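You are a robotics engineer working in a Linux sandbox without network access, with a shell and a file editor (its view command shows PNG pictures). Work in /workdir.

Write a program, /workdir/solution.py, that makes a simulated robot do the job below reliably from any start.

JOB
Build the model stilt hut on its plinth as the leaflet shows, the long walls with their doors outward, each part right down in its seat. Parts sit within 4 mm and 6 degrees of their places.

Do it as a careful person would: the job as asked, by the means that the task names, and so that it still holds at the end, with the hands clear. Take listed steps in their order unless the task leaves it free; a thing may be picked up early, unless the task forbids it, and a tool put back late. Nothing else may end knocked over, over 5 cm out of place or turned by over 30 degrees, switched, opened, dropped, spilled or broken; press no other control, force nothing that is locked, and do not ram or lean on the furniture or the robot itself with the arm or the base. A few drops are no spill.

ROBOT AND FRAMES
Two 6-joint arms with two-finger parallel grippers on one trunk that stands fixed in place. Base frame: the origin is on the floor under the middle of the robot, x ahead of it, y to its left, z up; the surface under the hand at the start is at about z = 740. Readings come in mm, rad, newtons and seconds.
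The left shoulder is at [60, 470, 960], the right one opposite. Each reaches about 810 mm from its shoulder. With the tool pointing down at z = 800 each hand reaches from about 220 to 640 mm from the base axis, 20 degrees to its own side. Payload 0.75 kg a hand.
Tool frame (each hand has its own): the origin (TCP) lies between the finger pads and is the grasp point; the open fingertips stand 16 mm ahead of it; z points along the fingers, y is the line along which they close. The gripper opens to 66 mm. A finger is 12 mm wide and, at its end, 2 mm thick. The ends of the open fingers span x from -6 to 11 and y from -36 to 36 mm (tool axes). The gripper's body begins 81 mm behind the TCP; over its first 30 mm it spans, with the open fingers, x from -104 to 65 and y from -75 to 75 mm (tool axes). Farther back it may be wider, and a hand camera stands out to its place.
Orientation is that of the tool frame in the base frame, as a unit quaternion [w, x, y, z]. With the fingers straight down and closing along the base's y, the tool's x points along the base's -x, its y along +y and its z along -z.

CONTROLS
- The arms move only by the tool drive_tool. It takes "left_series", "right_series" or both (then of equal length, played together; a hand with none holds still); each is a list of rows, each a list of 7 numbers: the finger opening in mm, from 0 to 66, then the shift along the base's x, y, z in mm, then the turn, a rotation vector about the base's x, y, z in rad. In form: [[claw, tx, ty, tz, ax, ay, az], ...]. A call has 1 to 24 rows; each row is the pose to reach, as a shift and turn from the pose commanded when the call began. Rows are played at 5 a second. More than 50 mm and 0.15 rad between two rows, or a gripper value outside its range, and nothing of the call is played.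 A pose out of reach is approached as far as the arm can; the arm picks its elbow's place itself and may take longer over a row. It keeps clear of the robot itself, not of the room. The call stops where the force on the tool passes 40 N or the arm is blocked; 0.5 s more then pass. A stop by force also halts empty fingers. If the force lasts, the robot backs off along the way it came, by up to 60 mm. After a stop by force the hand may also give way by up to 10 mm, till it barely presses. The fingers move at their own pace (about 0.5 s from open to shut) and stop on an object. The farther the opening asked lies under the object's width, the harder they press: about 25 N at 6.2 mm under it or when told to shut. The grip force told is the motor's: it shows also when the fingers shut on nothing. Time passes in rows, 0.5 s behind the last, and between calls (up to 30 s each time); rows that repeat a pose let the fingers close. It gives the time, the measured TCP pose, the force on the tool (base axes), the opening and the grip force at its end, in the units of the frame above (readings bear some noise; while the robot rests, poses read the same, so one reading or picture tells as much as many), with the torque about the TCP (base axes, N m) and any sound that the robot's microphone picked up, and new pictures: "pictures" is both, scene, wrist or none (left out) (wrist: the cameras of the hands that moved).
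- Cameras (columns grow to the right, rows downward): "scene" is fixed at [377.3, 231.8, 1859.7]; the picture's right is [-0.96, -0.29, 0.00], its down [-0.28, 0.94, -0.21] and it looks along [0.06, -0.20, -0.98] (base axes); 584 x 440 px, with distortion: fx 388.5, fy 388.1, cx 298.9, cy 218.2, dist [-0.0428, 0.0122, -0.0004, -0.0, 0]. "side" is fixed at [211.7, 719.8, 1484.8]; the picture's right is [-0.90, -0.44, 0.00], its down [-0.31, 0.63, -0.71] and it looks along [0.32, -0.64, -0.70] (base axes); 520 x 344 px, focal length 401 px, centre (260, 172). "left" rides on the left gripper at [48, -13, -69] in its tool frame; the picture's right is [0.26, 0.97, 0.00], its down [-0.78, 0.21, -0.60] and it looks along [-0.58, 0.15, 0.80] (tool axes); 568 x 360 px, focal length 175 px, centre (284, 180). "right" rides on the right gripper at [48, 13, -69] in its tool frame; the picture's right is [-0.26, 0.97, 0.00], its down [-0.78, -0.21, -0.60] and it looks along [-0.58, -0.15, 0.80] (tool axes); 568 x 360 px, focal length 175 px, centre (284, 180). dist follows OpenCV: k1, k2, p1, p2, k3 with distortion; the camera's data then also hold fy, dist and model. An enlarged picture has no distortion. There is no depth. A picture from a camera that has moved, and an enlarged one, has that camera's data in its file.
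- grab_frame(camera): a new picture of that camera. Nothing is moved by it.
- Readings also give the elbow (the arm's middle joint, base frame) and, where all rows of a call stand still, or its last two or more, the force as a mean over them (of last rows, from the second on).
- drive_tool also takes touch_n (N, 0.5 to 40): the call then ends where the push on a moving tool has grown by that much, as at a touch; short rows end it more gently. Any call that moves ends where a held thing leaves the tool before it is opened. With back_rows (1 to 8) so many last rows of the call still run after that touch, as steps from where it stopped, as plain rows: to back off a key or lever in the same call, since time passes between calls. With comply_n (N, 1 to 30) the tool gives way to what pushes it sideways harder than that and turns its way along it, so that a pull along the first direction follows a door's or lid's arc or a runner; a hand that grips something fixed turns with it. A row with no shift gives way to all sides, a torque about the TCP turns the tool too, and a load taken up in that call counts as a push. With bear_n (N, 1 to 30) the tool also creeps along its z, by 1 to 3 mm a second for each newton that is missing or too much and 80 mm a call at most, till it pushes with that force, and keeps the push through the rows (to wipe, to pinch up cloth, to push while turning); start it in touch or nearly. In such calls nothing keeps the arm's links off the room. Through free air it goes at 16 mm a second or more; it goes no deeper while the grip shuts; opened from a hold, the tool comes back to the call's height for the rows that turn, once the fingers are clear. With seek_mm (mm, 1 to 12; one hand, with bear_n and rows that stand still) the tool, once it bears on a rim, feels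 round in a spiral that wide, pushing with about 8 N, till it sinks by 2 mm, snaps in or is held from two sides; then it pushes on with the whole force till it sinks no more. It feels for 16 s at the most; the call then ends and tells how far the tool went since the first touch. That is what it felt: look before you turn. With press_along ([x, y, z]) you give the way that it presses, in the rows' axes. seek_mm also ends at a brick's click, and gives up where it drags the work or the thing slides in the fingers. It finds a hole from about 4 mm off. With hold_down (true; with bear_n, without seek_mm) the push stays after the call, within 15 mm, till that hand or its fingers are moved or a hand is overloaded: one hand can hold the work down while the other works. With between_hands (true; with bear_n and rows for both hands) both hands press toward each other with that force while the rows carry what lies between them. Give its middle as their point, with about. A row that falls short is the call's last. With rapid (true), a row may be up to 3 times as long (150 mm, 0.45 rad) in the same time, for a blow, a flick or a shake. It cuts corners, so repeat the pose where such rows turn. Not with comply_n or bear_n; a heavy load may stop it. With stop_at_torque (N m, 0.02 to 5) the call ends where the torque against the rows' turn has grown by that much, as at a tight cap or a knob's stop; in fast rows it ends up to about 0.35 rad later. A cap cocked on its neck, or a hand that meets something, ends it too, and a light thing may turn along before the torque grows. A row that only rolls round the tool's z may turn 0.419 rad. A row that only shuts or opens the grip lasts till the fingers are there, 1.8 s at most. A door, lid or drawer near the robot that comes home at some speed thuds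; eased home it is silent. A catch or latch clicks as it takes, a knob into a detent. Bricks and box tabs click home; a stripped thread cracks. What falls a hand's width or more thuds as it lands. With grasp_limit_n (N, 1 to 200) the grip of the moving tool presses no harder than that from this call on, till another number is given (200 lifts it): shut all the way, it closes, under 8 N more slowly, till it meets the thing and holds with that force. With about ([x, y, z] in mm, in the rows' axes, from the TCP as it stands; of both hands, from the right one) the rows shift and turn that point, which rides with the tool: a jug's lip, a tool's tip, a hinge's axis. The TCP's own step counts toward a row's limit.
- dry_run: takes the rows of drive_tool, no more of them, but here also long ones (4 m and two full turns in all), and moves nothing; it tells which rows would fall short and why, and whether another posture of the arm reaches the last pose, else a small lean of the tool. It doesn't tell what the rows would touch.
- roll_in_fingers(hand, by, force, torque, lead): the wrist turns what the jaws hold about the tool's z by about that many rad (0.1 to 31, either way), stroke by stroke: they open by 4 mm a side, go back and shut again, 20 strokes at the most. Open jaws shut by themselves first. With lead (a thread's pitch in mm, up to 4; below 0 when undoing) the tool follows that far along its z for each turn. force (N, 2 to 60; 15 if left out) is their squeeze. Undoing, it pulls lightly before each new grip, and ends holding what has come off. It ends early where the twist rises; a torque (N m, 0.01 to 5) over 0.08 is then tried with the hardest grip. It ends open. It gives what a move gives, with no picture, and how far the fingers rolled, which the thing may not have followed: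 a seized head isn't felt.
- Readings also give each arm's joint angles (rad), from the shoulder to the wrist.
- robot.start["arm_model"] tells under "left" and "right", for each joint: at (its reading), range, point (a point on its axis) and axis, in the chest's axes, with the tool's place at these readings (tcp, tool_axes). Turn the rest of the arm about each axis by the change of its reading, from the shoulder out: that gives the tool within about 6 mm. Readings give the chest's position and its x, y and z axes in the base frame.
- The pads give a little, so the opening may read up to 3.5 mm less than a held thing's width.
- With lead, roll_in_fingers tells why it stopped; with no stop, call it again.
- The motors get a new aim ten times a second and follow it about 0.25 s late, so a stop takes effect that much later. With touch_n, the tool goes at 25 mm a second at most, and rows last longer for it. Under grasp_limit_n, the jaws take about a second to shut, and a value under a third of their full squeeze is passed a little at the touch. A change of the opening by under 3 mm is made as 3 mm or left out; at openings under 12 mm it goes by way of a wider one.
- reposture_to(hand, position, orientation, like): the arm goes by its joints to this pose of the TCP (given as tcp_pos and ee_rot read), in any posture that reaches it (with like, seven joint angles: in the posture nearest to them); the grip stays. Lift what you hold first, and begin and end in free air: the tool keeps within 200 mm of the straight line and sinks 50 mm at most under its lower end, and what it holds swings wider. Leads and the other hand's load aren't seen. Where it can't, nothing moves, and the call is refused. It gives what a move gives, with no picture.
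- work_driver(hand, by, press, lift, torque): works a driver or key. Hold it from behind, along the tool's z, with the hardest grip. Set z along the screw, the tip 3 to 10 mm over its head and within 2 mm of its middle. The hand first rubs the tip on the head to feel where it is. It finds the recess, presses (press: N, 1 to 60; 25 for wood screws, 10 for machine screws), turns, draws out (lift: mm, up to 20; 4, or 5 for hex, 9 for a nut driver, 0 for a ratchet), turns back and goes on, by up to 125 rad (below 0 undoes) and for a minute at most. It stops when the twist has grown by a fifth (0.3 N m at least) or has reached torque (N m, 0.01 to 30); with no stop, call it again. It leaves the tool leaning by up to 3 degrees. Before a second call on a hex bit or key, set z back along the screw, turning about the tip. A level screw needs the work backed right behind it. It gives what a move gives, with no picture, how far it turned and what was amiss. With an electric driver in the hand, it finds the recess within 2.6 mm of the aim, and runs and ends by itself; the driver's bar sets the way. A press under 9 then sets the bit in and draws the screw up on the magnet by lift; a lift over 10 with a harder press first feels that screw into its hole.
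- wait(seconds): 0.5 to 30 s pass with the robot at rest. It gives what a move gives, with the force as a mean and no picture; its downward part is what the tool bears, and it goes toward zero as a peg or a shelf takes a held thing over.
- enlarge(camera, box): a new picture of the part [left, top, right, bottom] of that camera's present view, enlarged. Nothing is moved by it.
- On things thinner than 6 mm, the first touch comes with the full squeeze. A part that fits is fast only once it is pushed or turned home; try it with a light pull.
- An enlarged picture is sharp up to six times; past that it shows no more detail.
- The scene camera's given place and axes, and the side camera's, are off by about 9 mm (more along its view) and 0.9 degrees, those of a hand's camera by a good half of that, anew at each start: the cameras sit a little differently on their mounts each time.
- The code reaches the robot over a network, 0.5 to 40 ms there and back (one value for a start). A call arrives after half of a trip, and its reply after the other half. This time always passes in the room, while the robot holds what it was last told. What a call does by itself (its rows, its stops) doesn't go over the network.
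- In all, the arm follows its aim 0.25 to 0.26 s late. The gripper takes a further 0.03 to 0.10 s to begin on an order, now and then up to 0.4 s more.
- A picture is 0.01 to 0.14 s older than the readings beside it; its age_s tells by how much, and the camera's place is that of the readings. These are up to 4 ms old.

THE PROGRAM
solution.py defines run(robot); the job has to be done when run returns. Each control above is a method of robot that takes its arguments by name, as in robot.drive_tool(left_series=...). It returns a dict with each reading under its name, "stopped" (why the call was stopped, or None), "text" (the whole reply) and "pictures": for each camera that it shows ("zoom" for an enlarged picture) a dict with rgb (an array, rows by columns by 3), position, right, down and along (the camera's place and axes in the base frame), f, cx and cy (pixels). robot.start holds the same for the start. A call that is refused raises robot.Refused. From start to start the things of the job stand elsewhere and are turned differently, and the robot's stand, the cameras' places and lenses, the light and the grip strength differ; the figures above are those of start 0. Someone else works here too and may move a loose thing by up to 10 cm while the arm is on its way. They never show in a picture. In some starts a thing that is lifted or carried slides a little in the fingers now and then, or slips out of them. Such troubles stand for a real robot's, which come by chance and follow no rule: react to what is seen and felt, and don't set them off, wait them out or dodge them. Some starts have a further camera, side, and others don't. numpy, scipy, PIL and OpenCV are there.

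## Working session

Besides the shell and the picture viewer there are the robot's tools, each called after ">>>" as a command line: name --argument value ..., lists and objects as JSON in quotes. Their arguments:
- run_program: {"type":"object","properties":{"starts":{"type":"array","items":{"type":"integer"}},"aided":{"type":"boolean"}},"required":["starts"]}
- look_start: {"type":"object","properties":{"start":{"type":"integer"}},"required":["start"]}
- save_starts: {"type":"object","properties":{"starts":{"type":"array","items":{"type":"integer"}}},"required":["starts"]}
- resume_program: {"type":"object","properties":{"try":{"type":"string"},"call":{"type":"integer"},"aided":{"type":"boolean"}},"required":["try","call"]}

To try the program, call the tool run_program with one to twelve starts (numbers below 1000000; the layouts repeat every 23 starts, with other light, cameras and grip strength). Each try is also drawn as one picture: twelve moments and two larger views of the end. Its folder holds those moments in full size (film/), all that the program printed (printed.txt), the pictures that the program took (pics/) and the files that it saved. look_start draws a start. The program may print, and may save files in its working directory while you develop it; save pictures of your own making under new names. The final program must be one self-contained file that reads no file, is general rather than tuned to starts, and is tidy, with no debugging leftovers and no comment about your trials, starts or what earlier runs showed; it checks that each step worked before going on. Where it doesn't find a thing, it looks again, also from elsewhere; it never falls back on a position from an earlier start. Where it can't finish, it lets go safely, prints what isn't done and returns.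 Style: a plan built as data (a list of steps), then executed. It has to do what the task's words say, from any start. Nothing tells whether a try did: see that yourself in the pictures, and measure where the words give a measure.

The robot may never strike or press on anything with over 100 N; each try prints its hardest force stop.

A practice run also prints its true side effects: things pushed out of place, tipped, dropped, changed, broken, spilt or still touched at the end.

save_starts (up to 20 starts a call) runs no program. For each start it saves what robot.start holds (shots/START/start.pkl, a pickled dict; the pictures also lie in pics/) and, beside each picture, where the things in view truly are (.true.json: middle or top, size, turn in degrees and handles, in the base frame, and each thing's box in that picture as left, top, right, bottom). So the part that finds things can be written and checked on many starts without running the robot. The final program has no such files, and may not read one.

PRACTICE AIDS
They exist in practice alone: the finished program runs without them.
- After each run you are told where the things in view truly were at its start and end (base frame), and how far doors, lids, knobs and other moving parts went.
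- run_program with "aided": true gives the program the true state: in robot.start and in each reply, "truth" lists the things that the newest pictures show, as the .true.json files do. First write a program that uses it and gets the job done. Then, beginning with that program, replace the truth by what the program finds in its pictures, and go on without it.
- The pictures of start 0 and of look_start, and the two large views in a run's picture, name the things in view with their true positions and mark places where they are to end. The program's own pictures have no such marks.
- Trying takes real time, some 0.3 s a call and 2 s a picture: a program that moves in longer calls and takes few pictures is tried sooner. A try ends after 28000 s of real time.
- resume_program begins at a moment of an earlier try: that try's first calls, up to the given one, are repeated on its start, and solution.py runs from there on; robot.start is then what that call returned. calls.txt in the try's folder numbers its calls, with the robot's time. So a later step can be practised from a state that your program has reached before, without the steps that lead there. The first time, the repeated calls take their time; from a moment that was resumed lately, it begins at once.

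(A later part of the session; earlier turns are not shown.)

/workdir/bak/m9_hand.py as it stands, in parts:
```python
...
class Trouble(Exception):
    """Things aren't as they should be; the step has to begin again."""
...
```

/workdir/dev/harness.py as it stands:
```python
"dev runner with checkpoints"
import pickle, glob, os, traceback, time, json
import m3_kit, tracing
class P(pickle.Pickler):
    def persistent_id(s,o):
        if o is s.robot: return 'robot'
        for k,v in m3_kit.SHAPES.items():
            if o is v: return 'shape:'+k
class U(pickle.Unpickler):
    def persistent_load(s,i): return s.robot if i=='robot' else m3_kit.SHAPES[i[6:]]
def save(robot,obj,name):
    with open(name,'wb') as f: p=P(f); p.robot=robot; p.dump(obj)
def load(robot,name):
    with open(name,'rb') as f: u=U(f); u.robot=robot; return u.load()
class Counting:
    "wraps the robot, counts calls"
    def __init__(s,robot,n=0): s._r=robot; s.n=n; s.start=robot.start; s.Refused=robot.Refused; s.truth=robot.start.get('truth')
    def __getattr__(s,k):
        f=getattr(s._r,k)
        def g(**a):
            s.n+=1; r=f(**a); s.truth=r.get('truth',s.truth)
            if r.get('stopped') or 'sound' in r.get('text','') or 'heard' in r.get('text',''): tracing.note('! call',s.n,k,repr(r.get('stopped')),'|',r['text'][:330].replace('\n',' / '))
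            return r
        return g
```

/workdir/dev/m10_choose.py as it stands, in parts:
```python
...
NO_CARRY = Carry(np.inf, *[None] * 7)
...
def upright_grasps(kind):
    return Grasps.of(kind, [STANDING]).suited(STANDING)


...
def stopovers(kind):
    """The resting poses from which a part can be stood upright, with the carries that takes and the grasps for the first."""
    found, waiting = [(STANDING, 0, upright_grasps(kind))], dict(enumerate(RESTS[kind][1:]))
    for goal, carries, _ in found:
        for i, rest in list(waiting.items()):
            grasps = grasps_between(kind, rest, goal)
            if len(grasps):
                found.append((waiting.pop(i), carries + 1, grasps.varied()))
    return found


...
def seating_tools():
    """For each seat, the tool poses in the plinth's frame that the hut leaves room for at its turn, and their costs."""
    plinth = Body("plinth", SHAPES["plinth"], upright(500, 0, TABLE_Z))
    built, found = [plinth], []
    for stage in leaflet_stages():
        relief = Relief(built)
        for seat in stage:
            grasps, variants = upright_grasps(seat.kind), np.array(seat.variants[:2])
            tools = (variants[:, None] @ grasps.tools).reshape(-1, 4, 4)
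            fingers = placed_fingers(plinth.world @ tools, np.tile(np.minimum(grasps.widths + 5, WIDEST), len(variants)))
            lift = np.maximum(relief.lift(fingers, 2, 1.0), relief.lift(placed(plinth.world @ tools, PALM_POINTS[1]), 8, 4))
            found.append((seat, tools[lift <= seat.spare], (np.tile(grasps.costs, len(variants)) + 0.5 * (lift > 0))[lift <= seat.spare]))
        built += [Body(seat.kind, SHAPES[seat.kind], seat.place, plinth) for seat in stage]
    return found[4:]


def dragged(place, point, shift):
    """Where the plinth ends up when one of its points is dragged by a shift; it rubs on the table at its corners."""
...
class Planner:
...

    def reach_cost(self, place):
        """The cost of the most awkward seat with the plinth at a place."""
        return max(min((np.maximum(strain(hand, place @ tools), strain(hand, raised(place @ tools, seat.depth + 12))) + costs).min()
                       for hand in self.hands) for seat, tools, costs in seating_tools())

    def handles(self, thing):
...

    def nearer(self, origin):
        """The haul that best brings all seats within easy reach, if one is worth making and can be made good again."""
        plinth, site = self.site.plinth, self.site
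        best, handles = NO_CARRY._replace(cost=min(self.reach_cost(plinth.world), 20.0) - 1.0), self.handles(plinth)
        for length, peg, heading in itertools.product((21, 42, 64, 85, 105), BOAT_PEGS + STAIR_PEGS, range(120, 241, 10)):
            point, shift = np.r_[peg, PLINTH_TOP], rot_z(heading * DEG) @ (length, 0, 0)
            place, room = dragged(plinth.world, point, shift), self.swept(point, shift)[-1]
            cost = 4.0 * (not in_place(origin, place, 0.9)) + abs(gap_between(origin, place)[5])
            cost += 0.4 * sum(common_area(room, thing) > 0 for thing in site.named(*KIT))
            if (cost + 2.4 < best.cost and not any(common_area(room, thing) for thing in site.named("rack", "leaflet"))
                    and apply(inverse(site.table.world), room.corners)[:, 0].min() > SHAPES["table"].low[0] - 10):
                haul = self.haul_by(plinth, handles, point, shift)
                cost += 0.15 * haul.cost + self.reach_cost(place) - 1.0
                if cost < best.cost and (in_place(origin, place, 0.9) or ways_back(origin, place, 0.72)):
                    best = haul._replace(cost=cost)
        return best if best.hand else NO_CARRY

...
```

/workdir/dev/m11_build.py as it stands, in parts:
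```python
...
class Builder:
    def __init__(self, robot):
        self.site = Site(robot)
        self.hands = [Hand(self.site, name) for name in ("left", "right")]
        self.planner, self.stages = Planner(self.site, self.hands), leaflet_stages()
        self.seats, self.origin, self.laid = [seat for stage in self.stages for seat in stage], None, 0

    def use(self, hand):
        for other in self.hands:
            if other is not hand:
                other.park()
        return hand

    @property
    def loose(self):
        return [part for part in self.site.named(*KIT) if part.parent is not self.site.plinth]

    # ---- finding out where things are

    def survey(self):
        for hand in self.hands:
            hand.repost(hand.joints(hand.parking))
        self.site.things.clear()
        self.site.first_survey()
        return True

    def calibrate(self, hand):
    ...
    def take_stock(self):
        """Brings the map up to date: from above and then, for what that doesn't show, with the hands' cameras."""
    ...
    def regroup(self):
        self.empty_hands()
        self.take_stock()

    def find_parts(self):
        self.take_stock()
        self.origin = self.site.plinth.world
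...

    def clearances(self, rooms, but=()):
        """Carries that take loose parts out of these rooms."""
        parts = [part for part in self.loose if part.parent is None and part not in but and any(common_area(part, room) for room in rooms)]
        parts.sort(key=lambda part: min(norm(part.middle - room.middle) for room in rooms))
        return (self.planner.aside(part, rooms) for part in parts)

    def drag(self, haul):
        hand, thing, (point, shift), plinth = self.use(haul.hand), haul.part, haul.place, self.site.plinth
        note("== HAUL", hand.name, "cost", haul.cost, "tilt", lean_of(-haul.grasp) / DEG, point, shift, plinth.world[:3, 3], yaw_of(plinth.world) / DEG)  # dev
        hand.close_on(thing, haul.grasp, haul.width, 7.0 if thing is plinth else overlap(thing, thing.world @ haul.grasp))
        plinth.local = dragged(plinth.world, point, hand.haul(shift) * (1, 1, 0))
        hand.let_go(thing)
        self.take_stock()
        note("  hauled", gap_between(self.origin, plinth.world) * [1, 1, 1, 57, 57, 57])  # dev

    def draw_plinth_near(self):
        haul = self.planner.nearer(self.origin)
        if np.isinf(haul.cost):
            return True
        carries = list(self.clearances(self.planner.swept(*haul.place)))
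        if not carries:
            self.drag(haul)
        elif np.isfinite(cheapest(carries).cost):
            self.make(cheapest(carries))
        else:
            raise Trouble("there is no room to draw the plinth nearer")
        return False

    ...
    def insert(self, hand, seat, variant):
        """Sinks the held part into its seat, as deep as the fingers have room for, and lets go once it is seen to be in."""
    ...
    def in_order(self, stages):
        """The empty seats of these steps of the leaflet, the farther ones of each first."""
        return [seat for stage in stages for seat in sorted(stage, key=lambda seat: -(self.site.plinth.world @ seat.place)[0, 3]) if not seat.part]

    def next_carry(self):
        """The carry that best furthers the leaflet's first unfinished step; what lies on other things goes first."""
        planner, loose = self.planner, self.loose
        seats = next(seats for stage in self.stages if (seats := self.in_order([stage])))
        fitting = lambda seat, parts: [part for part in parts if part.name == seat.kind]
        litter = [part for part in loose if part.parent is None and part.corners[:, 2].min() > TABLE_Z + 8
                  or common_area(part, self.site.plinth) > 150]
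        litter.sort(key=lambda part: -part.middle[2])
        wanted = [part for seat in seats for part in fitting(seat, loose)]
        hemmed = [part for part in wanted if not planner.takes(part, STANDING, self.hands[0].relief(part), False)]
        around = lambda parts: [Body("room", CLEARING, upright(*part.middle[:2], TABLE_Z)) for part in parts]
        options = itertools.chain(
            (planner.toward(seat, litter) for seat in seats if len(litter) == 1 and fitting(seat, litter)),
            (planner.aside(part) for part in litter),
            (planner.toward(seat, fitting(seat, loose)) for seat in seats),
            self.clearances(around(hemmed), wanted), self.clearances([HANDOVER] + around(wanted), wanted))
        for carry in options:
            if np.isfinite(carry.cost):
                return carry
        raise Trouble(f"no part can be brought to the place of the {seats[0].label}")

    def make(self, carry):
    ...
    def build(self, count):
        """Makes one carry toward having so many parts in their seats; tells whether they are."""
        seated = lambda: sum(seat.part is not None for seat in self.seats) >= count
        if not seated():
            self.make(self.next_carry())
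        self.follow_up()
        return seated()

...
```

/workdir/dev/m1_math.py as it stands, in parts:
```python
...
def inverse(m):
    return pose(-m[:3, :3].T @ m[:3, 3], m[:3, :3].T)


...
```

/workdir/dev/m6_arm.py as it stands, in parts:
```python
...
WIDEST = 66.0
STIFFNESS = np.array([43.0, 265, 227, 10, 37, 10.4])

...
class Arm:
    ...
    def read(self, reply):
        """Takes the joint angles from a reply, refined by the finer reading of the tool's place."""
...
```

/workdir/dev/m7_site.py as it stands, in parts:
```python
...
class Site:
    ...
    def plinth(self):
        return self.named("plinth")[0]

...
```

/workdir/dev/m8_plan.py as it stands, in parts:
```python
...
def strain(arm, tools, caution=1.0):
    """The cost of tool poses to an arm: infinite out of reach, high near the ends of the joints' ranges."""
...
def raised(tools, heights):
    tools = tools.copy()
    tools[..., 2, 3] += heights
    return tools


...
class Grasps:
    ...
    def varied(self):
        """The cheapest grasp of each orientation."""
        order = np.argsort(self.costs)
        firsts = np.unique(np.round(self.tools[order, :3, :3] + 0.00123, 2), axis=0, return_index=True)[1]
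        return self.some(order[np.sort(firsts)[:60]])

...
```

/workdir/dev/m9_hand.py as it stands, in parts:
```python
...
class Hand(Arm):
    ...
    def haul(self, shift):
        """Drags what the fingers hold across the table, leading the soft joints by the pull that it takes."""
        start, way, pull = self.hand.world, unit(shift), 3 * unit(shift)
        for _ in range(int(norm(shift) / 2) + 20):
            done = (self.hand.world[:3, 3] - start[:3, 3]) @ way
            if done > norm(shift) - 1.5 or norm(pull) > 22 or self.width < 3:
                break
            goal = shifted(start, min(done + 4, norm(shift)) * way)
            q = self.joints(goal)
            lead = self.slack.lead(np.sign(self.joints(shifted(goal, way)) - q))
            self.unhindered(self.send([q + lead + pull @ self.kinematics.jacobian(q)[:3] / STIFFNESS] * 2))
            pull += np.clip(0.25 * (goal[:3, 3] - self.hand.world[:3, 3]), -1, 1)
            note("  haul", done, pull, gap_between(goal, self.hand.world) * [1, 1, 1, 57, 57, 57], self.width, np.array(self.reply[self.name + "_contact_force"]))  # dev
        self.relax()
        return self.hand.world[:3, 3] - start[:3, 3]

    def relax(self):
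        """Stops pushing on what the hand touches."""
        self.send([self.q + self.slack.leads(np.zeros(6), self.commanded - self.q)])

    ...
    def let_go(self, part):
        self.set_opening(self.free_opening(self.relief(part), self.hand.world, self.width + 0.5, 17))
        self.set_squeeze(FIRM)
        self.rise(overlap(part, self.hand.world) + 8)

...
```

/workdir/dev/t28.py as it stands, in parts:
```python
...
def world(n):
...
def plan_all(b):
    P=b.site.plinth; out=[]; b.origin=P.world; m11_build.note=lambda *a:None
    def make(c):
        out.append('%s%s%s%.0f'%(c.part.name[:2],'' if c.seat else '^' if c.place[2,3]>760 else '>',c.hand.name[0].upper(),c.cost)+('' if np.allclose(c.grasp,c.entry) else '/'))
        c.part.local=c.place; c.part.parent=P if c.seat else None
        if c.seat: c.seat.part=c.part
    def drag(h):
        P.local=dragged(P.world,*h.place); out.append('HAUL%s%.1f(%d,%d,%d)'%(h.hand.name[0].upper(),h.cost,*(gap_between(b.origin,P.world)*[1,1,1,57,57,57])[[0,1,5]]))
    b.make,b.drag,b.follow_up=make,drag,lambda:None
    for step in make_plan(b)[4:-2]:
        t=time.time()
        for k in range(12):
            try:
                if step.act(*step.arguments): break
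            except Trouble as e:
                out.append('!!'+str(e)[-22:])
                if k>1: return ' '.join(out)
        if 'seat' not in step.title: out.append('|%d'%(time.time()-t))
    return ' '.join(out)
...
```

```bash
cd /workdir && python3 - <<'E'
def sub(f,a,b,n=1):
    s=open(f).read(); assert a in s,(f,a[:60]); open(f,'w').write(s.replace(a,b,n))
def cut(f,a,b,new):
    s=open(f).read(); i=s.index(a); j=s.index(b,i) if b else len(s); open(f,'w').write(s[:i]+new+s[j:])
sub('dev/m6_arm.py','STIFFNESS = np.array([43.0, 265, 227, 10, 37, 10.4])','STIFFNESS = 1000 * np.array([43.0, 265, 227, 10, 37, 10.4])')
f='dev/m11_build.py'
sub(f,'''        self.seats, self.origin, self.laid = [seat for stage in self.stages for seat in stage], None, 0
''','''        self.seats, self.hauled, self.laid = [seat for stage in self.stages for seat in stage], np.eye(4), 0
''')
sub(f,'''        self.take_stock()
        self.origin = self.site.plinth.world
        return True
''','''        self.take_stock()
        return True
''')
sub(f,'''    def clearances(self''','''    @property
    def origin(self):
        """Where the plinth would stand had the robot not moved it."""
        return self.site.plinth.world @ inverse(self.hauled)

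    def clearances(self''')
sub(f,'''        plinth.local = dragged(plinth.world, point, hand.haul(shift) * (1, 1, 0))
        hand.let_go(thing)
        self.take_stock()
''','''        origin, before, grip_at = self.origin, plinth.world, hand.hand.world[:3, 3]
        try:
            hand.haul(shift)
        finally:
            plinth.local = dragged(before, point, (hand.hand.world[:3, 3] - grip_at) * (1, 1, 0))
            self.hauled = inverse(origin) @ plinth.world
        hand.let_go(thing)
        self.take_stock()
        self.hauled = inverse(origin) @ plinth.world
''')
sub(f,'haul = self.planner.nearer(self.origin)','haul = self.planner.nearer(self.origin, {seat.label for seat in self.seats if not seat.part})')
sub(f,'''        for carry in options:
            if np.isfinite(carry.cost):
                return carry
        raise Trouble(f"no part can be brought to the place of the {seats[0].label}")
''','''        return next((carry for carry in options if np.isfinite(carry.cost)), NO_CARRY)
''')
sub(f,'''            self.make(self.next_carry())
''','''            carry = self.next_carry()
            if carry.hand:
                self.make(carry)
            elif self.draw_plinth_near():
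                raise Trouble(f"no part can be brought to the place of the {self.in_order(self.stages)[0].label}")
''')
sub('dev/m9_hand.py','''        self.relax()
        return self.hand.world[:3, 3] - start[:3, 3]
''','''        self.relax()
''')
f='dev/m10_choose.py'
sub(f,'''    def reach_cost(self, place):
        """The cost of the most awkward seat with the plinth at a place."""
        return max(min((np.maximum(strain(hand, place @ tools), strain(hand, raised(place @ tools, seat.depth + 12))) + costs).min()
                       for hand in self.hands) for seat, tools, costs in seating_tools())
''','''    def reach_cost(self, place, labels):
        """The cost of the most awkward of some seats with the plinth at a place."""
        return max(min((np.maximum(strain(hand, place @ tools), strain(hand, raised(place @ tools, seat.depth + 12))) + costs).min()
                       for hand in self.hands) for seat, tools, costs in seating_tools() if seat.label in labels)
''')
sub(f,'def nearer(self, origin):','def nearer(self, origin, labels):')
sub(f,'brings all seats within','brings some seats within')
sub(f,'self.reach_cost(plinth.world)','self.reach_cost(plinth.world, labels)')
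sub(f,'self.reach_cost(place)','self.reach_cost(place, labels)')
sub(f,'return found[4:]','return found')
sub(f,'''grasps, variants = upright_grasps(seat.kind), np.array(seat.variants[:2])''','''grasps, variants = upright_grasps(seat.kind), np.array(seat.variants[:2])
            grasps = grasps.varied() if seat.kind == "stilt" else grasps''')
f='dev/t28.py'
sub(f,'b.origin=P.world; ','')
sub(f,'P.local=dragged(P.world,*h.place); out','O=b.origin; P.local=dragged(P.world,*h.place); b.hauled=inverse(O)@P.world; out')
E
python3 - <<'E'
import sys; sys.path.insert(0,'/workdir/dev')
from m11_build import *
for s,t,c in seating_tools(): print(s.label,len(t),np.unique(np.round(np.arccos(-t[:,2,2])/DEG)) if s.kind in('stilt','flag') else '')
E
awk '/^STEP 5/,0' runs/033_start1/log.txt | grep -vE "each|#|alone|hover" | cut -c1-200 | tail -14
```

```text
front left stilt 120 [ 0. 12.]
back left stilt 120 [ 0. 12.]
front right stilt 120 [ 0. 12.]
back right stilt 120 [ 0. 12.]
left beam 848 
right beam 848 
front deck board 464 
back deck board 464 
front long wall 544 
back long wall 544 
left end wall 836 
right end wall 836 
left railing 388 
right railing 388 
left roof half 1212 
right roof half 1212 
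boat 32 
stairs 178 
flagpole 207 [ 0. 12. 23. 32. 40. 46. 51. 57.]
  lower -1.49 [-0.12  0.28  1.02] [ 0.72 -0.64  0.57] [-4.6 -7.7  6.1] None
  lower -2.99 [-0.21 -0.53  0.85] [-0.13 -0.19  0.58] [ -8.8 -12.9   7.2] None
  lower -4.49 [0.81 1.53 1.14] [ 0.85 -0.95  0.72] [1.  1.5 3.3] None
  gripped 15.9 17.1 [-2.05 -1.61  0.88 -0.01 -0.02 -0.  ]
  look stairs [  0.89 373.12] all [  0.86 385.56] bias [-0.   -0.6   0.93  0.02  0.22 -0.  ] sd [0.2  0.09 0.13 0.14 0.5  0.2 ]
  in hand [-1.57  0.01  0.12  0.26  1.66 -0.11]
  look stairs [  0.81 370.44] all [  0.88 387.32] bias [-0.01 -0.42  0.95  0.04  0.22 -0.01] sd [0.16 0.07 0.1  0.1  0.37 0.15]
  in hand [-1.53  0.03  0.06  0.27  1.69 -0.08]
  lower -0.76 [ 0.6   0.08 -0.26] [0.49 0.42 0.21] [-3.7 -1.7  4. ] None
  lower -2.26 [ 0.69  0.11 -0.21] [0.32 0.3  0.22] [-4.9 -1.3  6.7] None
  lower -3.76 [ 1.23 -0.04 -0.36] [0.06 0.16 0.27] [-9.3 -4.  10.2] None
  lower -5.26 [ 2.14 -0.37 -0.48] [-0.12 -0.15  0.38] [-5.8 -2.2 10.8] None
  rests -0.53
  look stairs [  0.88 420.48] all [  0.86 367.04] bias [-0.28 -0.32  0.42  0.04  0.24 -0.02] sd [0.82 0.81 0.05 0.05 0.05 0.38]
```

```bash
cd /workdir && ls && ls dev && wc -l dev/m*.py && cat dev/cfg.json && cat dev/runner.py
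```

```text
bak
dev
mont.py
pics
runs
shots
solution.py
start0
stats.py
v
__pycache__
brief.sh
cfg.json
dbg.py
geo.py
harness.py
kin0.py
m10_choose.py
m11_build.py
m1_math.py
m2_solid.py
m3_kit.py
m4_vision.py
m5_find.py
m6_arm.py
m7_site.py
m8_plan.py
m9_hand.py
runner.py
t1.py
t10.py
t11.py
t12.py
t13.py
t14.py
t15.py
t16.py
t17.py
t18.py
t19.py
t2.py
t20.py
t21.py
t22.py
t23.py
t24.py
t25.py
t26.py
t27.py
t28.py
t29.py
t3.py
t30.py
t31.py
t32.py
t33.py
t34.py
t35.py
t36.py
t37.py
t38.py
t39.py
t4.py
t5.py
t6.py
t7.py
t8.py
t9.py
tracing.py
x1.py
zm.py
   274 dev/m10_choose.py
   376 dev/m11_build.py
   132 dev/m1_math.py
   115 dev/m2_solid.py
   209 dev/m3_kit.py
   289 dev/m4_vision.py
   192 dev/m5_find.py
   234 dev/m6_arm.py
   242 dev/m7_site.py
   213 dev/m8_plan.py
   391 dev/m9_hand.py
  2667 total
{"last":6}
import sys; sys.path.insert(0,'/workdir/dev')
from m11_build import *
import harness, traceback, os, json
def run(robot):
    cfg=json.load(open('/workdir/dev/cfg.json'))
    robot=harness.Counting(robot); first=0
    if robot.start['t']>0:
        first=cfg['step']; b,robot.n=harness.load(robot,'/workdir/runs/%s/ck%02d.pkl'%(cfg['run'],first))
    else: b=Builder(robot)
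    robot.builder=b; robot.chaos=cfg.get('chaos')
    plan=make_plan(b)
    for i,step in list(enumerate(plan))[first:cfg.get('last',99)]:
        harness.save(robot,(b,robot.n),'ck%02d.pkl'%i); note('STEP',i,step.title.replace(' ','_')[-12:],'call',robot.n)
        try:
            if not carry_out(b,step): note('TROUBLE gave up'); print('gave up',step.title); break
        except Exception: note(traceback.format_exc()); print('crash'); break
```

```bash
cd /workdir && cat dev/m1_*.py dev/m2_*.py
```

```text
import collections
import functools
import itertools
import math

import cv2
import numpy as np
from scipy.spatial import ConvexHull
from scipy.spatial.transform import Rotation

# ---------------------------------------------------------------- poses

UP = np.array([0.0, 0.0, 1.0])
DEG = math.pi / 180


def rot(vector):
    return cv2.Rodrigues(np.asarray(vector, float))[0]


def rot_y(angle):
    c, s = math.cos(angle), math.sin(angle)
    return np.array([[c, 0, s], [0, 1.0, 0], [-s, 0, c]])


def rot_z(angle):
    c, s = math.cos(angle), math.sin(angle)
    return np.array([[c, -s, 0], [s, c, 0], [0, 0, 1.0]])


def rot_vector(matrix):
    return Rotation.from_matrix(matrix).as_rotvec()


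def pose(position=(0, 0, 0), rotation=np.eye(3)):
    m = np.eye(4)
    m[:3, :3], m[:3, 3] = rotation, position
    return m


def upright(x, y, z, yaw=0.0):
    return pose((x, y, z), rot_z(yaw))


def inverse(m):
    return pose(-m[:3, :3].T @ m[:3, 3], m[:3, :3].T)


def apply(m, points):
    return np.asarray(points, float) @ m[:3, :3].T + m[:3, 3]


def placed(poses, points):
    """Points in each of many poses."""
    return points @ poses[..., :3, :3].swapaxes(-1, -2) + poses[..., None, :3, 3]


def shifted(m, shift):
    return pose(m[:3, 3] + shift, m[:3, :3])


def nudge(twist):
    return pose(twist[:3], rot(twist[3:]))


def twist_between(a, b):
    """The twist, in a's own axes, that takes pose a to pose b."""
    d = inverse(a) @ b
    return np.r_[d[:3, 3], rot_vector(d[:3, :3])]


def gap_between(a, b):
    """The shift and turn, in base axes, that take pose a to pose b."""
    return np.r_[b[:3, 3] - a[:3, 3], rot_vector(b[:3, :3] @ a[:3, :3].T)]


def blend(a, b, share):
    gap = gap_between(a, b) * share
    return pose(a[:3, 3] + gap[:3], rot(gap[3:]) @ a[:3, :3])


def yaw_of(m):
    return math.atan2(m[1, 0] - m[0, 1], m[0, 0] + m[1, 1])


def lean_of(m):
    return math.acos(min(1.0, max(-1.0, m[2, 2])))


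def wrap(angle):
    return (angle + math.pi) % (2 * math.pi) - math.pi


def norm(v):
    return float(np.linalg.norm(v))


def unit(v):
    return v / (np.linalg.norm(v, axis=-1, keepdims=True) + 1e-12)


def spread(shift, turn, rise=None, lean=None):
    """Covariance of a pose: sideways mm, degrees about z, mm along z, degrees of lean."""
    rise = shift if rise is None else rise
    lean = turn if lean is None else lean
    return np.diag(np.square([shift, shift, rise, lean * DEG, lean * DEG, turn * DEG]))


def carried(covariance, m):
    """The covariance of a pose, given in the axes of a frame that lies at m in it."""
    adjoint = np.kron(np.eye(2), m[:3, :3])
    adjoint[:3, 3:] = np.cross(m[:3, 3], m[:3, :3].T).T
    return adjoint @ covariance @ adjoint.T


class Frame:
    """A pose that rides on another."""

    def __init__(self, local, parent=None):
        self.local, self.parent = local, parent

    @property
    def world(self):
        return self.local if self.parent is None else self.parent.world @ self.local

    def rides_on(self, other):
        return self is other or (self.parent is not None and self.parent.rides_on(other))

    def attach(self, parent):
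        world = self.world
        self.parent = parent
        self.local = world if parent is None else inverse(parent.world) @ world
from m1_math import *
# ---------------------------------------------------------------- shapes

COLOURS = dict(
    table=(165, 172, 176), sand=(210, 186, 139), water=(121, 172, 190), peg=(201, 163, 115),
    dark=(77, 60, 51), deck=(186, 145, 95), rack=(172, 128, 90), wall=(128, 90, 65),
    rib=(160, 120, 80), white=(237, 234, 232), red=(167, 79, 54), blue=(62, 115, 160),
    green=(55, 125, 70), pane=(70, 80, 92), frame=(150, 62, 58), hole=(48, 38, 26), black=(30, 29, 30),
    paper=(190, 187, 180))
MATERIALS = list(COLOURS)
UNKNOWN = -1


class Solid:
    """A convex body skinned over rings of corners; of a round one only the outline shows."""

    def __init__(self, rings, material, round_=False, paint=False, drawn=True):
        rings = np.asarray(rings, float)
        k, n = rings.shape[:2]
        self.corners = rings.reshape(-1, 3)
        self.material, self.paint, self.round = MATERIALS.index(material), paint, round_
        self.middle = self.corners.mean(0)
        self.radius = np.linalg.norm(self.corners - self.middle, axis=1).max()
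        after = np.roll(rings, -1, axis=1)
        sides = np.cross(after[1:] - rings[:-1], rings[1:] - after[:-1]).reshape(-1, 3)
        caps = [np.cross(rings[i], after[i]).sum(0) for i in (0, -1)]
        anchors = np.vstack([(rings[1:] + rings[:-1] + after[1:] + after[:-1]).reshape(-1, 3) / 4,
                             rings[0].mean(0), rings[-1].mean(0)])
        normals = unit(np.vstack([sides, caps]))
        self.normals = normals * np.sign(((anchors - self.middle) * normals).sum(1))[:, None]
        self.offsets = (self.normals * anchors).sum(1)
        bottom, top, edges = (k - 1) * n, (k - 1) * n + 1, []
        for i, j in itertools.product(range(k), range(n)):
            below = bottom if i == 0 else (i - 1) * n + j
            above = top if i == k - 1 else i * n + j
            if not paint:
                edges.append((rings[i, j], after[i, j], below, above, round_ and 0 < i < k - 1))
                if i < k - 1:
                    edges.append((rings[i, j], rings[i + 1, j], i * n + (j - 1) % n, above, round_))
            elif i == k - 1:
                edges.append((rings[i, j], after[i, j], top, top, False))
        self.edges = [(a, b, self.normals[f], self.normals[g], soft) for a, b, f, g, soft in edges if drawn]


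def ring(outline, z):
    return [(x, y, z) for x, y in outline]


def rectangle(x0, x1, y0, y1):
    return [(x0, y0), (x1, y0), (x1, y1), (x0, y1)]


def circle(x, y, diameter, sides=20):
    angles = (np.arange(sides) + 0.5) * 2 * math.pi / sides
    radius = diameter / (1 + math.cos(math.pi / sides))
    return np.c_[x + radius * np.cos(angles), y + radius * np.sin(angles)]


def box(x0, x1, y0, y1, z0, z1, material, **kind):
    outline = rectangle(x0, x1, y0, y1)
    return Solid([ring(outline, z0), ring(outline, z1)], material, **kind)


def turned(x, y, profile, material):
    return Solid([ring(circle(x, y, d), z) for z, d in profile], material, round_=True)


def patch(outline, z, material):
    return Solid([ring(outline, z - 0.02), ring(outline, z + 0.03)], material, paint=True)


def panel(axis, at, a0, a1, z0, z1, material, layer=1):
    """A painted rectangle on the upright face that lies at this x (axis 0) or y (axis 1)."""
    rings = [[(d, a, z) if axis == 0 else (a, d, z) for a, z in rectangle(a0, a1, z0, z1)]
             for d in (at, at + math.copysign(0.03 * layer, at))]
    return Solid(rings, material, paint=True)


class Shape:
    """Solids together, with their edges cut into short pieces."""

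    def __init__(self, solids):
        self.solids = solids
        corners = np.vstack([s.corners for s in solids])
        self.low, self.high = corners.min(0), corners.max(0)
        self.middle = (self.low + self.high) / 2
        self.radius = norm(self.high - self.low) / 2
        self.corners, self.core = corners, solids[0].middle
        massive = [s for s in solids if not s.paint]
        self.centre = np.average([s.middle for s in massive], 0, [ConvexHull(s.corners).volume for s in massive])
        self.hull = ConvexHull(np.vstack([s.corners for s in massive])).equations
        edges = [(i, *e) for i, s in enumerate(solids) for e in s.edges]
        self.drawn = bool(edges)
        if edges:
            owner, self.first, self.last, left, right, soft = (np.array(c) for c in zip(*edges))
            cuts = np.ceil(np.linalg.norm(self.last - self.first, axis=1) / 8 + 1e-6).astype(int)
            self.edge = np.repeat(np.arange(len(edges)), cuts)
            self.share = np.concatenate([np.arange(c) / c for c in cuts])
            self.step = ((self.last - self.first) / cuts[:, None])[self.edge]
            self.start = self.first[self.edge] + self.share[:, None] * (self.last - self.first)[self.edge]
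            self.owner, self.left, self.right, self.soft = (a[self.edge] for a in (owner, left, right, soft))


class Body(Frame):
    def __init__(self, name, shape, local, parent=None):
        super().__init__(local, parent)
        self.name, self.shape, self.home, self.sure = name, shape, local, True

    @property
    def corners(self):
        return apply(self.world, self.shape.corners)

    @property
    def middle(self):
        return apply(self.world, self.shape.middle)
```

```bash
cd /workdir && cat dev/m3_*.py
```

```text
from m2_solid import *
# ---------------------------------------------------------------- the kit (mm; each part stands on z = 0)

TABLE_Z = 740.0
PLINTH_TOP, SOCKET_DEPTH = 24.1, 18.0
HUT_X, HUT_Y = -4.5, 27.5
SPAN, HALF_BAY, RAIL_X = 42.1, 28.6, 79.3
STILT_TOP, BEAM_TOP, DECK_TOP, WALL_TOP, RIB_TOP = 66.0, 13.7, 7.7, 49.8, 46.0
FLAG_SOCKET = (-87.6, -80.8)
BOAT_PEGS, STAIR_PEGS = [(39.9, -70.6), (71.9, -70.6)], [(-24.6, -42.7), (-24.6, -70.8)]
STAIRS_AT = (-24.6, -62.8)
BOTH = (-1, 1)


def peg(x, y, foot, top):
    return turned(x, y, [(foot, 8.0), (top - 2.3, 8.0), (top, 5.3)], "peg")


def hole(x, y, z, diameter):
    return patch(circle(x, y, diameter), z + 0.02, "hole")


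def plinth_solids():
    shore = [(110, 12.5), (83.2, -0.1), (57.2, -32.5), (13.45, -44.8), (-6, -73.2), (0.8, -102.5)]
    sockets = [(HUT_X + i * SPAN, HUT_Y + j * SPAN) for i in BOTH for j in BOTH] + [FLAG_SOCKET]
    return ([box(-110, 110, -102.5, 102.5, 0, PLINTH_TOP, "sand")]
            + [patch([(110, -102.5)] + bay, PLINTH_TOP, "water") for bay in (shore[:3], shore[2:])]
            + [hole(x, y, PLINTH_TOP, 14.5) for x, y in sockets]
            + [peg(x, y, PLINTH_TOP, PLINTH_TOP + 7) for x, y in BOAT_PEGS + STAIR_PEGS])


def stilt_solids():
    return [turned(0, 0, [(0, 11.2), (2.3, 13.9), (STILT_TOP, 13.9)], "dark"), peg(0, 0, STILT_TOP, 77)]


def beam_solids():
    return ([box(-8.95, 8.95, -56.6, 56.6, 0, BEAM_TOP, "dark")] + [hole(0, s * SPAN, BEAM_TOP, 8.7) for s in BOTH]
            + [peg(0, s * HALF_BAY, BEAM_TOP, 29.4) for s in BOTH])


def deck_solids():
    return ([box(-88.2, 88.2, -28.15, 28.15, 0, DECK_TOP, "deck")] + [hole(s * SPAN, 0, DECK_TOP, 8.7) for s in BOTH]
            + [peg(s * RAIL_X, 0, DECK_TOP, 15.05) for s in BOTH])


def wall_solids():
    face = 7.05
    solids = [box(-53.9, 53.9, -face, face, 0, WALL_TOP, "wall"),
              panel(1, -face, -9.8, 9.8, 0.4, 39.4, "white"), panel(1, -face, -7.4, 7.4, 0.4, 36.9, "frame", 2)]
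    for s in BOTH:
        solids += [peg(s * HALF_BAY, 0, WALL_TOP, 57.3),
                   box(s * 30.7, s * 34.4, face, 10.55, 0, RIB_TOP, "rib"),
                   box(s * 49.85, s * 53.3, face, 10.55, 0, RIB_TOP, "rib"),
                   panel(1, -face, s * 18.4, s * 45.5, 17.1, 37.8, "frame"),
                   panel(1, -face, s * 24.7, s * 39.15, 17.1, 37.8, "white", 2),
                   panel(1, -face, s * 26.6, s * 37.25, 19.0, 35.9, "pane", 3)]
    return solids


def end_solids():
    return [box(-6.95, 6.95, -20.65, 20.65, 0, 49, "white")] + [panel(0, s * 6.95, -9, 9, 17.2, 37.3, "frame") for s in BOTH]


def railing_solids():
    posts = [box(-2.25, 2.25, y - 2.25, y + 2.25, 7.6, 24.1, "white") for y in (0, 17.1, -17.1, 40.3, -40.3, 52.4, -52.4)]
    return ([box(-8, 8, -55, 55, 0, 7.6, "white"), box(-5.85, 5.85, -55, 55, 24.1, 31.8, "white")]
            + [hole(0, s * HALF_BAY, 7.6, 8.7) for s in BOTH] + posts)


def roof_solids():
    gable = [(-47.2, 0), (47.2, 0), (47.2, 8.7), (6.8, 33.9), (-6.8, 33.9), (-47.2, 8.7)]
    return [Solid([[(s * 27.85, y, z) for y, z in gable] for s in BOTH], "red"), box(-27.6, 27.6, -6.8, 6.8, 33.9, 44.4, "red")]


def boat_solids():
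    side = [(1, 0), (0.74, 0.68), (0.44, 1), (-0.44, 1), (-0.74, 0.68)]
    hull = [(s * 45.9 * a, s * 13 * b) for s in BOTH for a, b in side]
    return [Solid([ring(hull, 0), ring(hull, 14.1)], "blue", round_=True), box(-13.8, 13.8, -7.8, 7.8, 14.1, 23.2, "white")]


def stairs_solids():
    return [box(-15, 15, -30.2 + 8.66 * i, 30.2, 9.87 * i, 9.87 * (i + 1), "deck") for i in range(7)]


def flag_solids():
    pennant = Solid([[(-3, s, 93.4), (-3, s, 109), (-29.9, s, 101.2)] for s in BOTH], "green")
    return [turned(0, 0, [(0, 11.2), (2.3, 13.8), (60.6, 13.8), (68.9, 6.6)], "white"), turned(0, 0, [(68.9, 6.6), (111.9, 6.6)], "white"), pennant]


def rack_solids():
    return [box(-110.25, 110.25, -22.05, 22.05, 0, 17.7, "rack")] + [hole(46 * i, 0, 17.7, 15.7) for i in range(-2, 3)]


def leaflet_solids():
    board = [(0, 2.5), (3, 0.5), (153, 259), (150, 261)]
    return [Solid([[(x, s * 212, z) for x, z in board] for s in BOTH], "paper")]


def table_solids():
    return [box(-300, 300, -600, 600, -25, 0, "table")]


SHAPES = {name: Shape(make()) for name, make in dict(
    plinth=plinth_solids, rack=rack_solids, stilt=stilt_solids, beam=beam_solids, deck=deck_solids, wall=wall_solids,
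    end=end_solids, railing=railing_solids, roof=roof_solids, boat=boat_solids, stairs=stairs_solids,
    flag=flag_solids, leaflet=leaflet_solids, table=table_solids).items()}
TWOFOLD = {"rack", "stilt", "beam", "deck", "end", "railing", "roof", "boat"}
KIT = dict(deck=2, roof=2, beam=2, wall=2, stairs=1, boat=1, railing=2, end=2, flag=1, stilt=4)
RACK_FLOOR = 4.0
SIDES, ENDS, TOP = [(1, 0, 0), (-1, 0, 0)], [(0, 1, 0), (0, -1, 0)], [(0, 0, 1)]
OTHER_FACES = dict(
    stilt=SIDES[:1], flag=[(math.cos(a * DEG), math.sin(a * DEG), 0) for a in (-101, -54, 0, 54, 101)], beam=SIDES + ENDS,
    deck=[(0, 0.3, 1)], wall=ENDS + SIDES, end=SIDES + ENDS + TOP, railing=SIDES + ENDS + TOP, boat=ENDS + TOP,
    roof=SIDES + [(0, 1, 1), (0, -1, 1)], stairs=SIDES + [(0, 1, 0), (0, -1, 1)])


def resting(shape, down):
    """The pose in which a shape rests on the table, on the firm face of its hull that looks most nearly this way."""
    normals, offsets = shape.hull[:, :3], shape.hull[:, 3]
    feet = shape.centre - normals * (normals @ shape.centre + offsets)[:, None]
    firm = shape.hull[(feet @ normals.T + offsets).max(1) < 0.01]
    face = firm[np.argmax(firm[:, :3] @ down)]
    return pose((0, 0, TABLE_Z - face[3]), Rotation.align_vectors([-UP], [face[:3]])[0].as_matrix())


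STANDING = upright(0, 0, TABLE_Z)
RESTS = {kind: [STANDING] + [resting(SHAPES[kind], down) for down in faces] for kind, faces in OTHER_FACES.items()}


class Seat:
    """A part's place on the plinth, how deep it sinks into it, and the seats that guide it at points (x, y).

    On its way down the part passes gates: a height and the play along x and y there."""

    def __init__(self, label, kind, x, y, z, depth, guides=(), yaw=0.0):
        self.label, self.kind, self.depth, self.guides = label, kind, depth, guides
        self.place, self.part, self.spare = upright(x, y, z, yaw), None, min(depth - 4.5, 38.0)
        self.tippy, self.push = kind == "railing", dict(railing=3.0, end=4.0).get(kind, 6.5)
        self.gates = [(depth, (9.0, 0.9)), (RIB_TOP, (0.8, 9.0))] if kind == "end" else [(depth, (1.4, 1.4))]
        self.top = max(s.corners[:, 2].max() for s in SHAPES[kind].solids if (s.corners[:, :2].min(0) * s.corners[:, :2].max(0) < 0).all())
        turns = 24 if kind == "stilt" else 2 if kind in TWOFOLD else 1
        self.variants = [self.place @ upright(0, 0, 0, 2 * math.pi * i / turns) for i in range(turns)]


def leaflet_stages():
    """The seats, grouped and ordered as the leaflet's steps."""
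    across, along = {-1: "left", 1: "right"}, {-1: "front", 1: "back"}
    foot = PLINTH_TOP - SOCKET_DEPTH
    floor = foot + STILT_TOP + BEAM_TOP + DECK_TOP
    at = lambda x, y: (HUT_X + x, HUT_Y + y)
    stilts = {(i, j): Seat(f"{along[j]} {across[i]} stilt", "stilt", *at(i * SPAN, j * SPAN), foot, SOCKET_DEPTH)
              for i in BOTH for j in BOTH}
    beams = {i: Seat(f"{across[i]} beam", "beam", *at(i * SPAN, 0), foot + STILT_TOP, 11.0,
                     [(stilts[i, j], at(i * SPAN, j * SPAN)) for j in BOTH]) for i in BOTH}
    on_beams = lambda j: [(beams[i], at(i * SPAN, j * HALF_BAY)) for i in BOTH]
    decks = {j: Seat(f"{along[j]} deck board", "deck", *at(0, j * HALF_BAY), floor - DECK_TOP, 15.7, on_beams(j)) for j in BOTH}
    walls = {j: Seat(f"{along[j]} long wall", "wall", *at(0, j * HALF_BAY), floor, 8.0, on_beams(j), (j + 1) * math.pi / 2)
             for j in BOTH}
    between = lambda guides, x: [(guides[j], at(x, j * HALF_BAY)) for j in BOTH]
    ends = [Seat(f"{across[i]} end wall", "end", *at(i * SPAN, 0), floor, WALL_TOP, between(walls, i * SPAN)) for i in BOTH]
    railings = [Seat(f"{across[i]} railing", "railing", *at(i * RAIL_X, 0), floor, 7.35, between(decks, i * RAIL_X)) for i in BOTH]
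    roofs = [Seat(f"{across[i]} roof half", "roof", *at(i * HALF_BAY, 0), floor + WALL_TOP, 7.5, between(walls, i * HALF_BAY))
             for i in BOTH]
    yard = [Seat("boat", "boat", *np.mean(BOAT_PEGS, 0), PLINTH_TOP, 7.0), Seat("stairs", "stairs", *STAIRS_AT, PLINTH_TOP, 7.0)]
    flag = [Seat("flagpole", "flag", *FLAG_SOCKET, foot, SOCKET_DEPTH)]
    return [list(stilts.values()), list(beams.values()), list(decks.values()), list(walls.values()), ends, railings, roofs, yard, flag]


CLEARING = Shape([box(-110, 110, -110, 110, 0, 50, "table", drawn=False)])
SWEPT = Shape([box(-120, 120, -113, 113, 0, 50, "table", drawn=False)])
HANDOVER = Body("handover", Shape([box(250, 420, -130, 130, 0, 50, "table", drawn=False)]), STANDING)
PLATFORM = Body("platform", Shape([box(-300, 195, -620, 620, 700, 838, "black", drawn=False)]), np.eye(4))


class Relief:
    """The height of all that stands on the table, on a grid of millimetres."""

    def __init__(self, bodies, low=(100, -760), size=(880, 1520)):
        self.low, self.grown = np.array(low), {0: np.full(size, TABLE_Z, np.float32)}
        for body in bodies:
            world = body.world
            for solid in body.shape.solids:
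                if not solid.paint:
                    self.raise_by(solid, world)

    def raise_by(self, solid, world):
        corners, height = apply(world, solid.corners)[:, :2] - self.low, self.grown[0]
        first, last = (np.clip(np.rint(c), 0, height.shape).astype(int) for c in (corners.min(0), corners.max(0) + 1))
        x, y = np.meshgrid(*(np.arange(a, b, dtype=np.float32) + c for a, b, c in zip(first, last, self.low)), indexing="ij")
        top, bottom = np.full(x.shape, np.inf), np.full(x.shape, -np.inf)
        for normal, offset in zip(solid.normals @ world[:3, :3].T, solid.offsets):
            level = (offset + normal @ world[:3, 3] - normal[0] * x - normal[1] * y) / math.copysign(max(abs(normal[2]), 1e-6), normal[2])
            top, bottom = (np.minimum(top, level), bottom) if math.copysign(1, normal[2]) > 0 else (top, np.maximum(bottom, level))
        cells = height[first[0]:last[0], first[1]:last[1]]
        cells[top >= bottom] = np.maximum(cells, top)[top >= bottom]

    def heights(self, points, margin):
        """The greatest height within a margin round each point."""
        pitch = 1 if margin < 9 else 4
        if margin not in self.grown:
            cells = cv2.dilate(self.grown[0], np.ones((pitch, pitch)))[pitch // 2::pitch, pitch // 2::pitch]
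            self.grown[margin] = cv2.dilate(cells, cv2.getStructuringElement(cv2.MORPH_ELLIPSE, (2 * (margin // pitch) + 1,) * 2))
        height = self.grown[margin]
        x, y = (np.clip(((points[..., i] - self.low[i] + 0.5) / pitch).astype(np.int32), 0, height.shape[i] - 1) for i in (0, 1))
        return height[x, y]

    def lift(self, points, margin, over):
        """By how much each cloud of points has to rise to keep a margin sideways and another one upward."""
        return (self.heights(points, margin) + over - points[..., 2]).max(-1)
```

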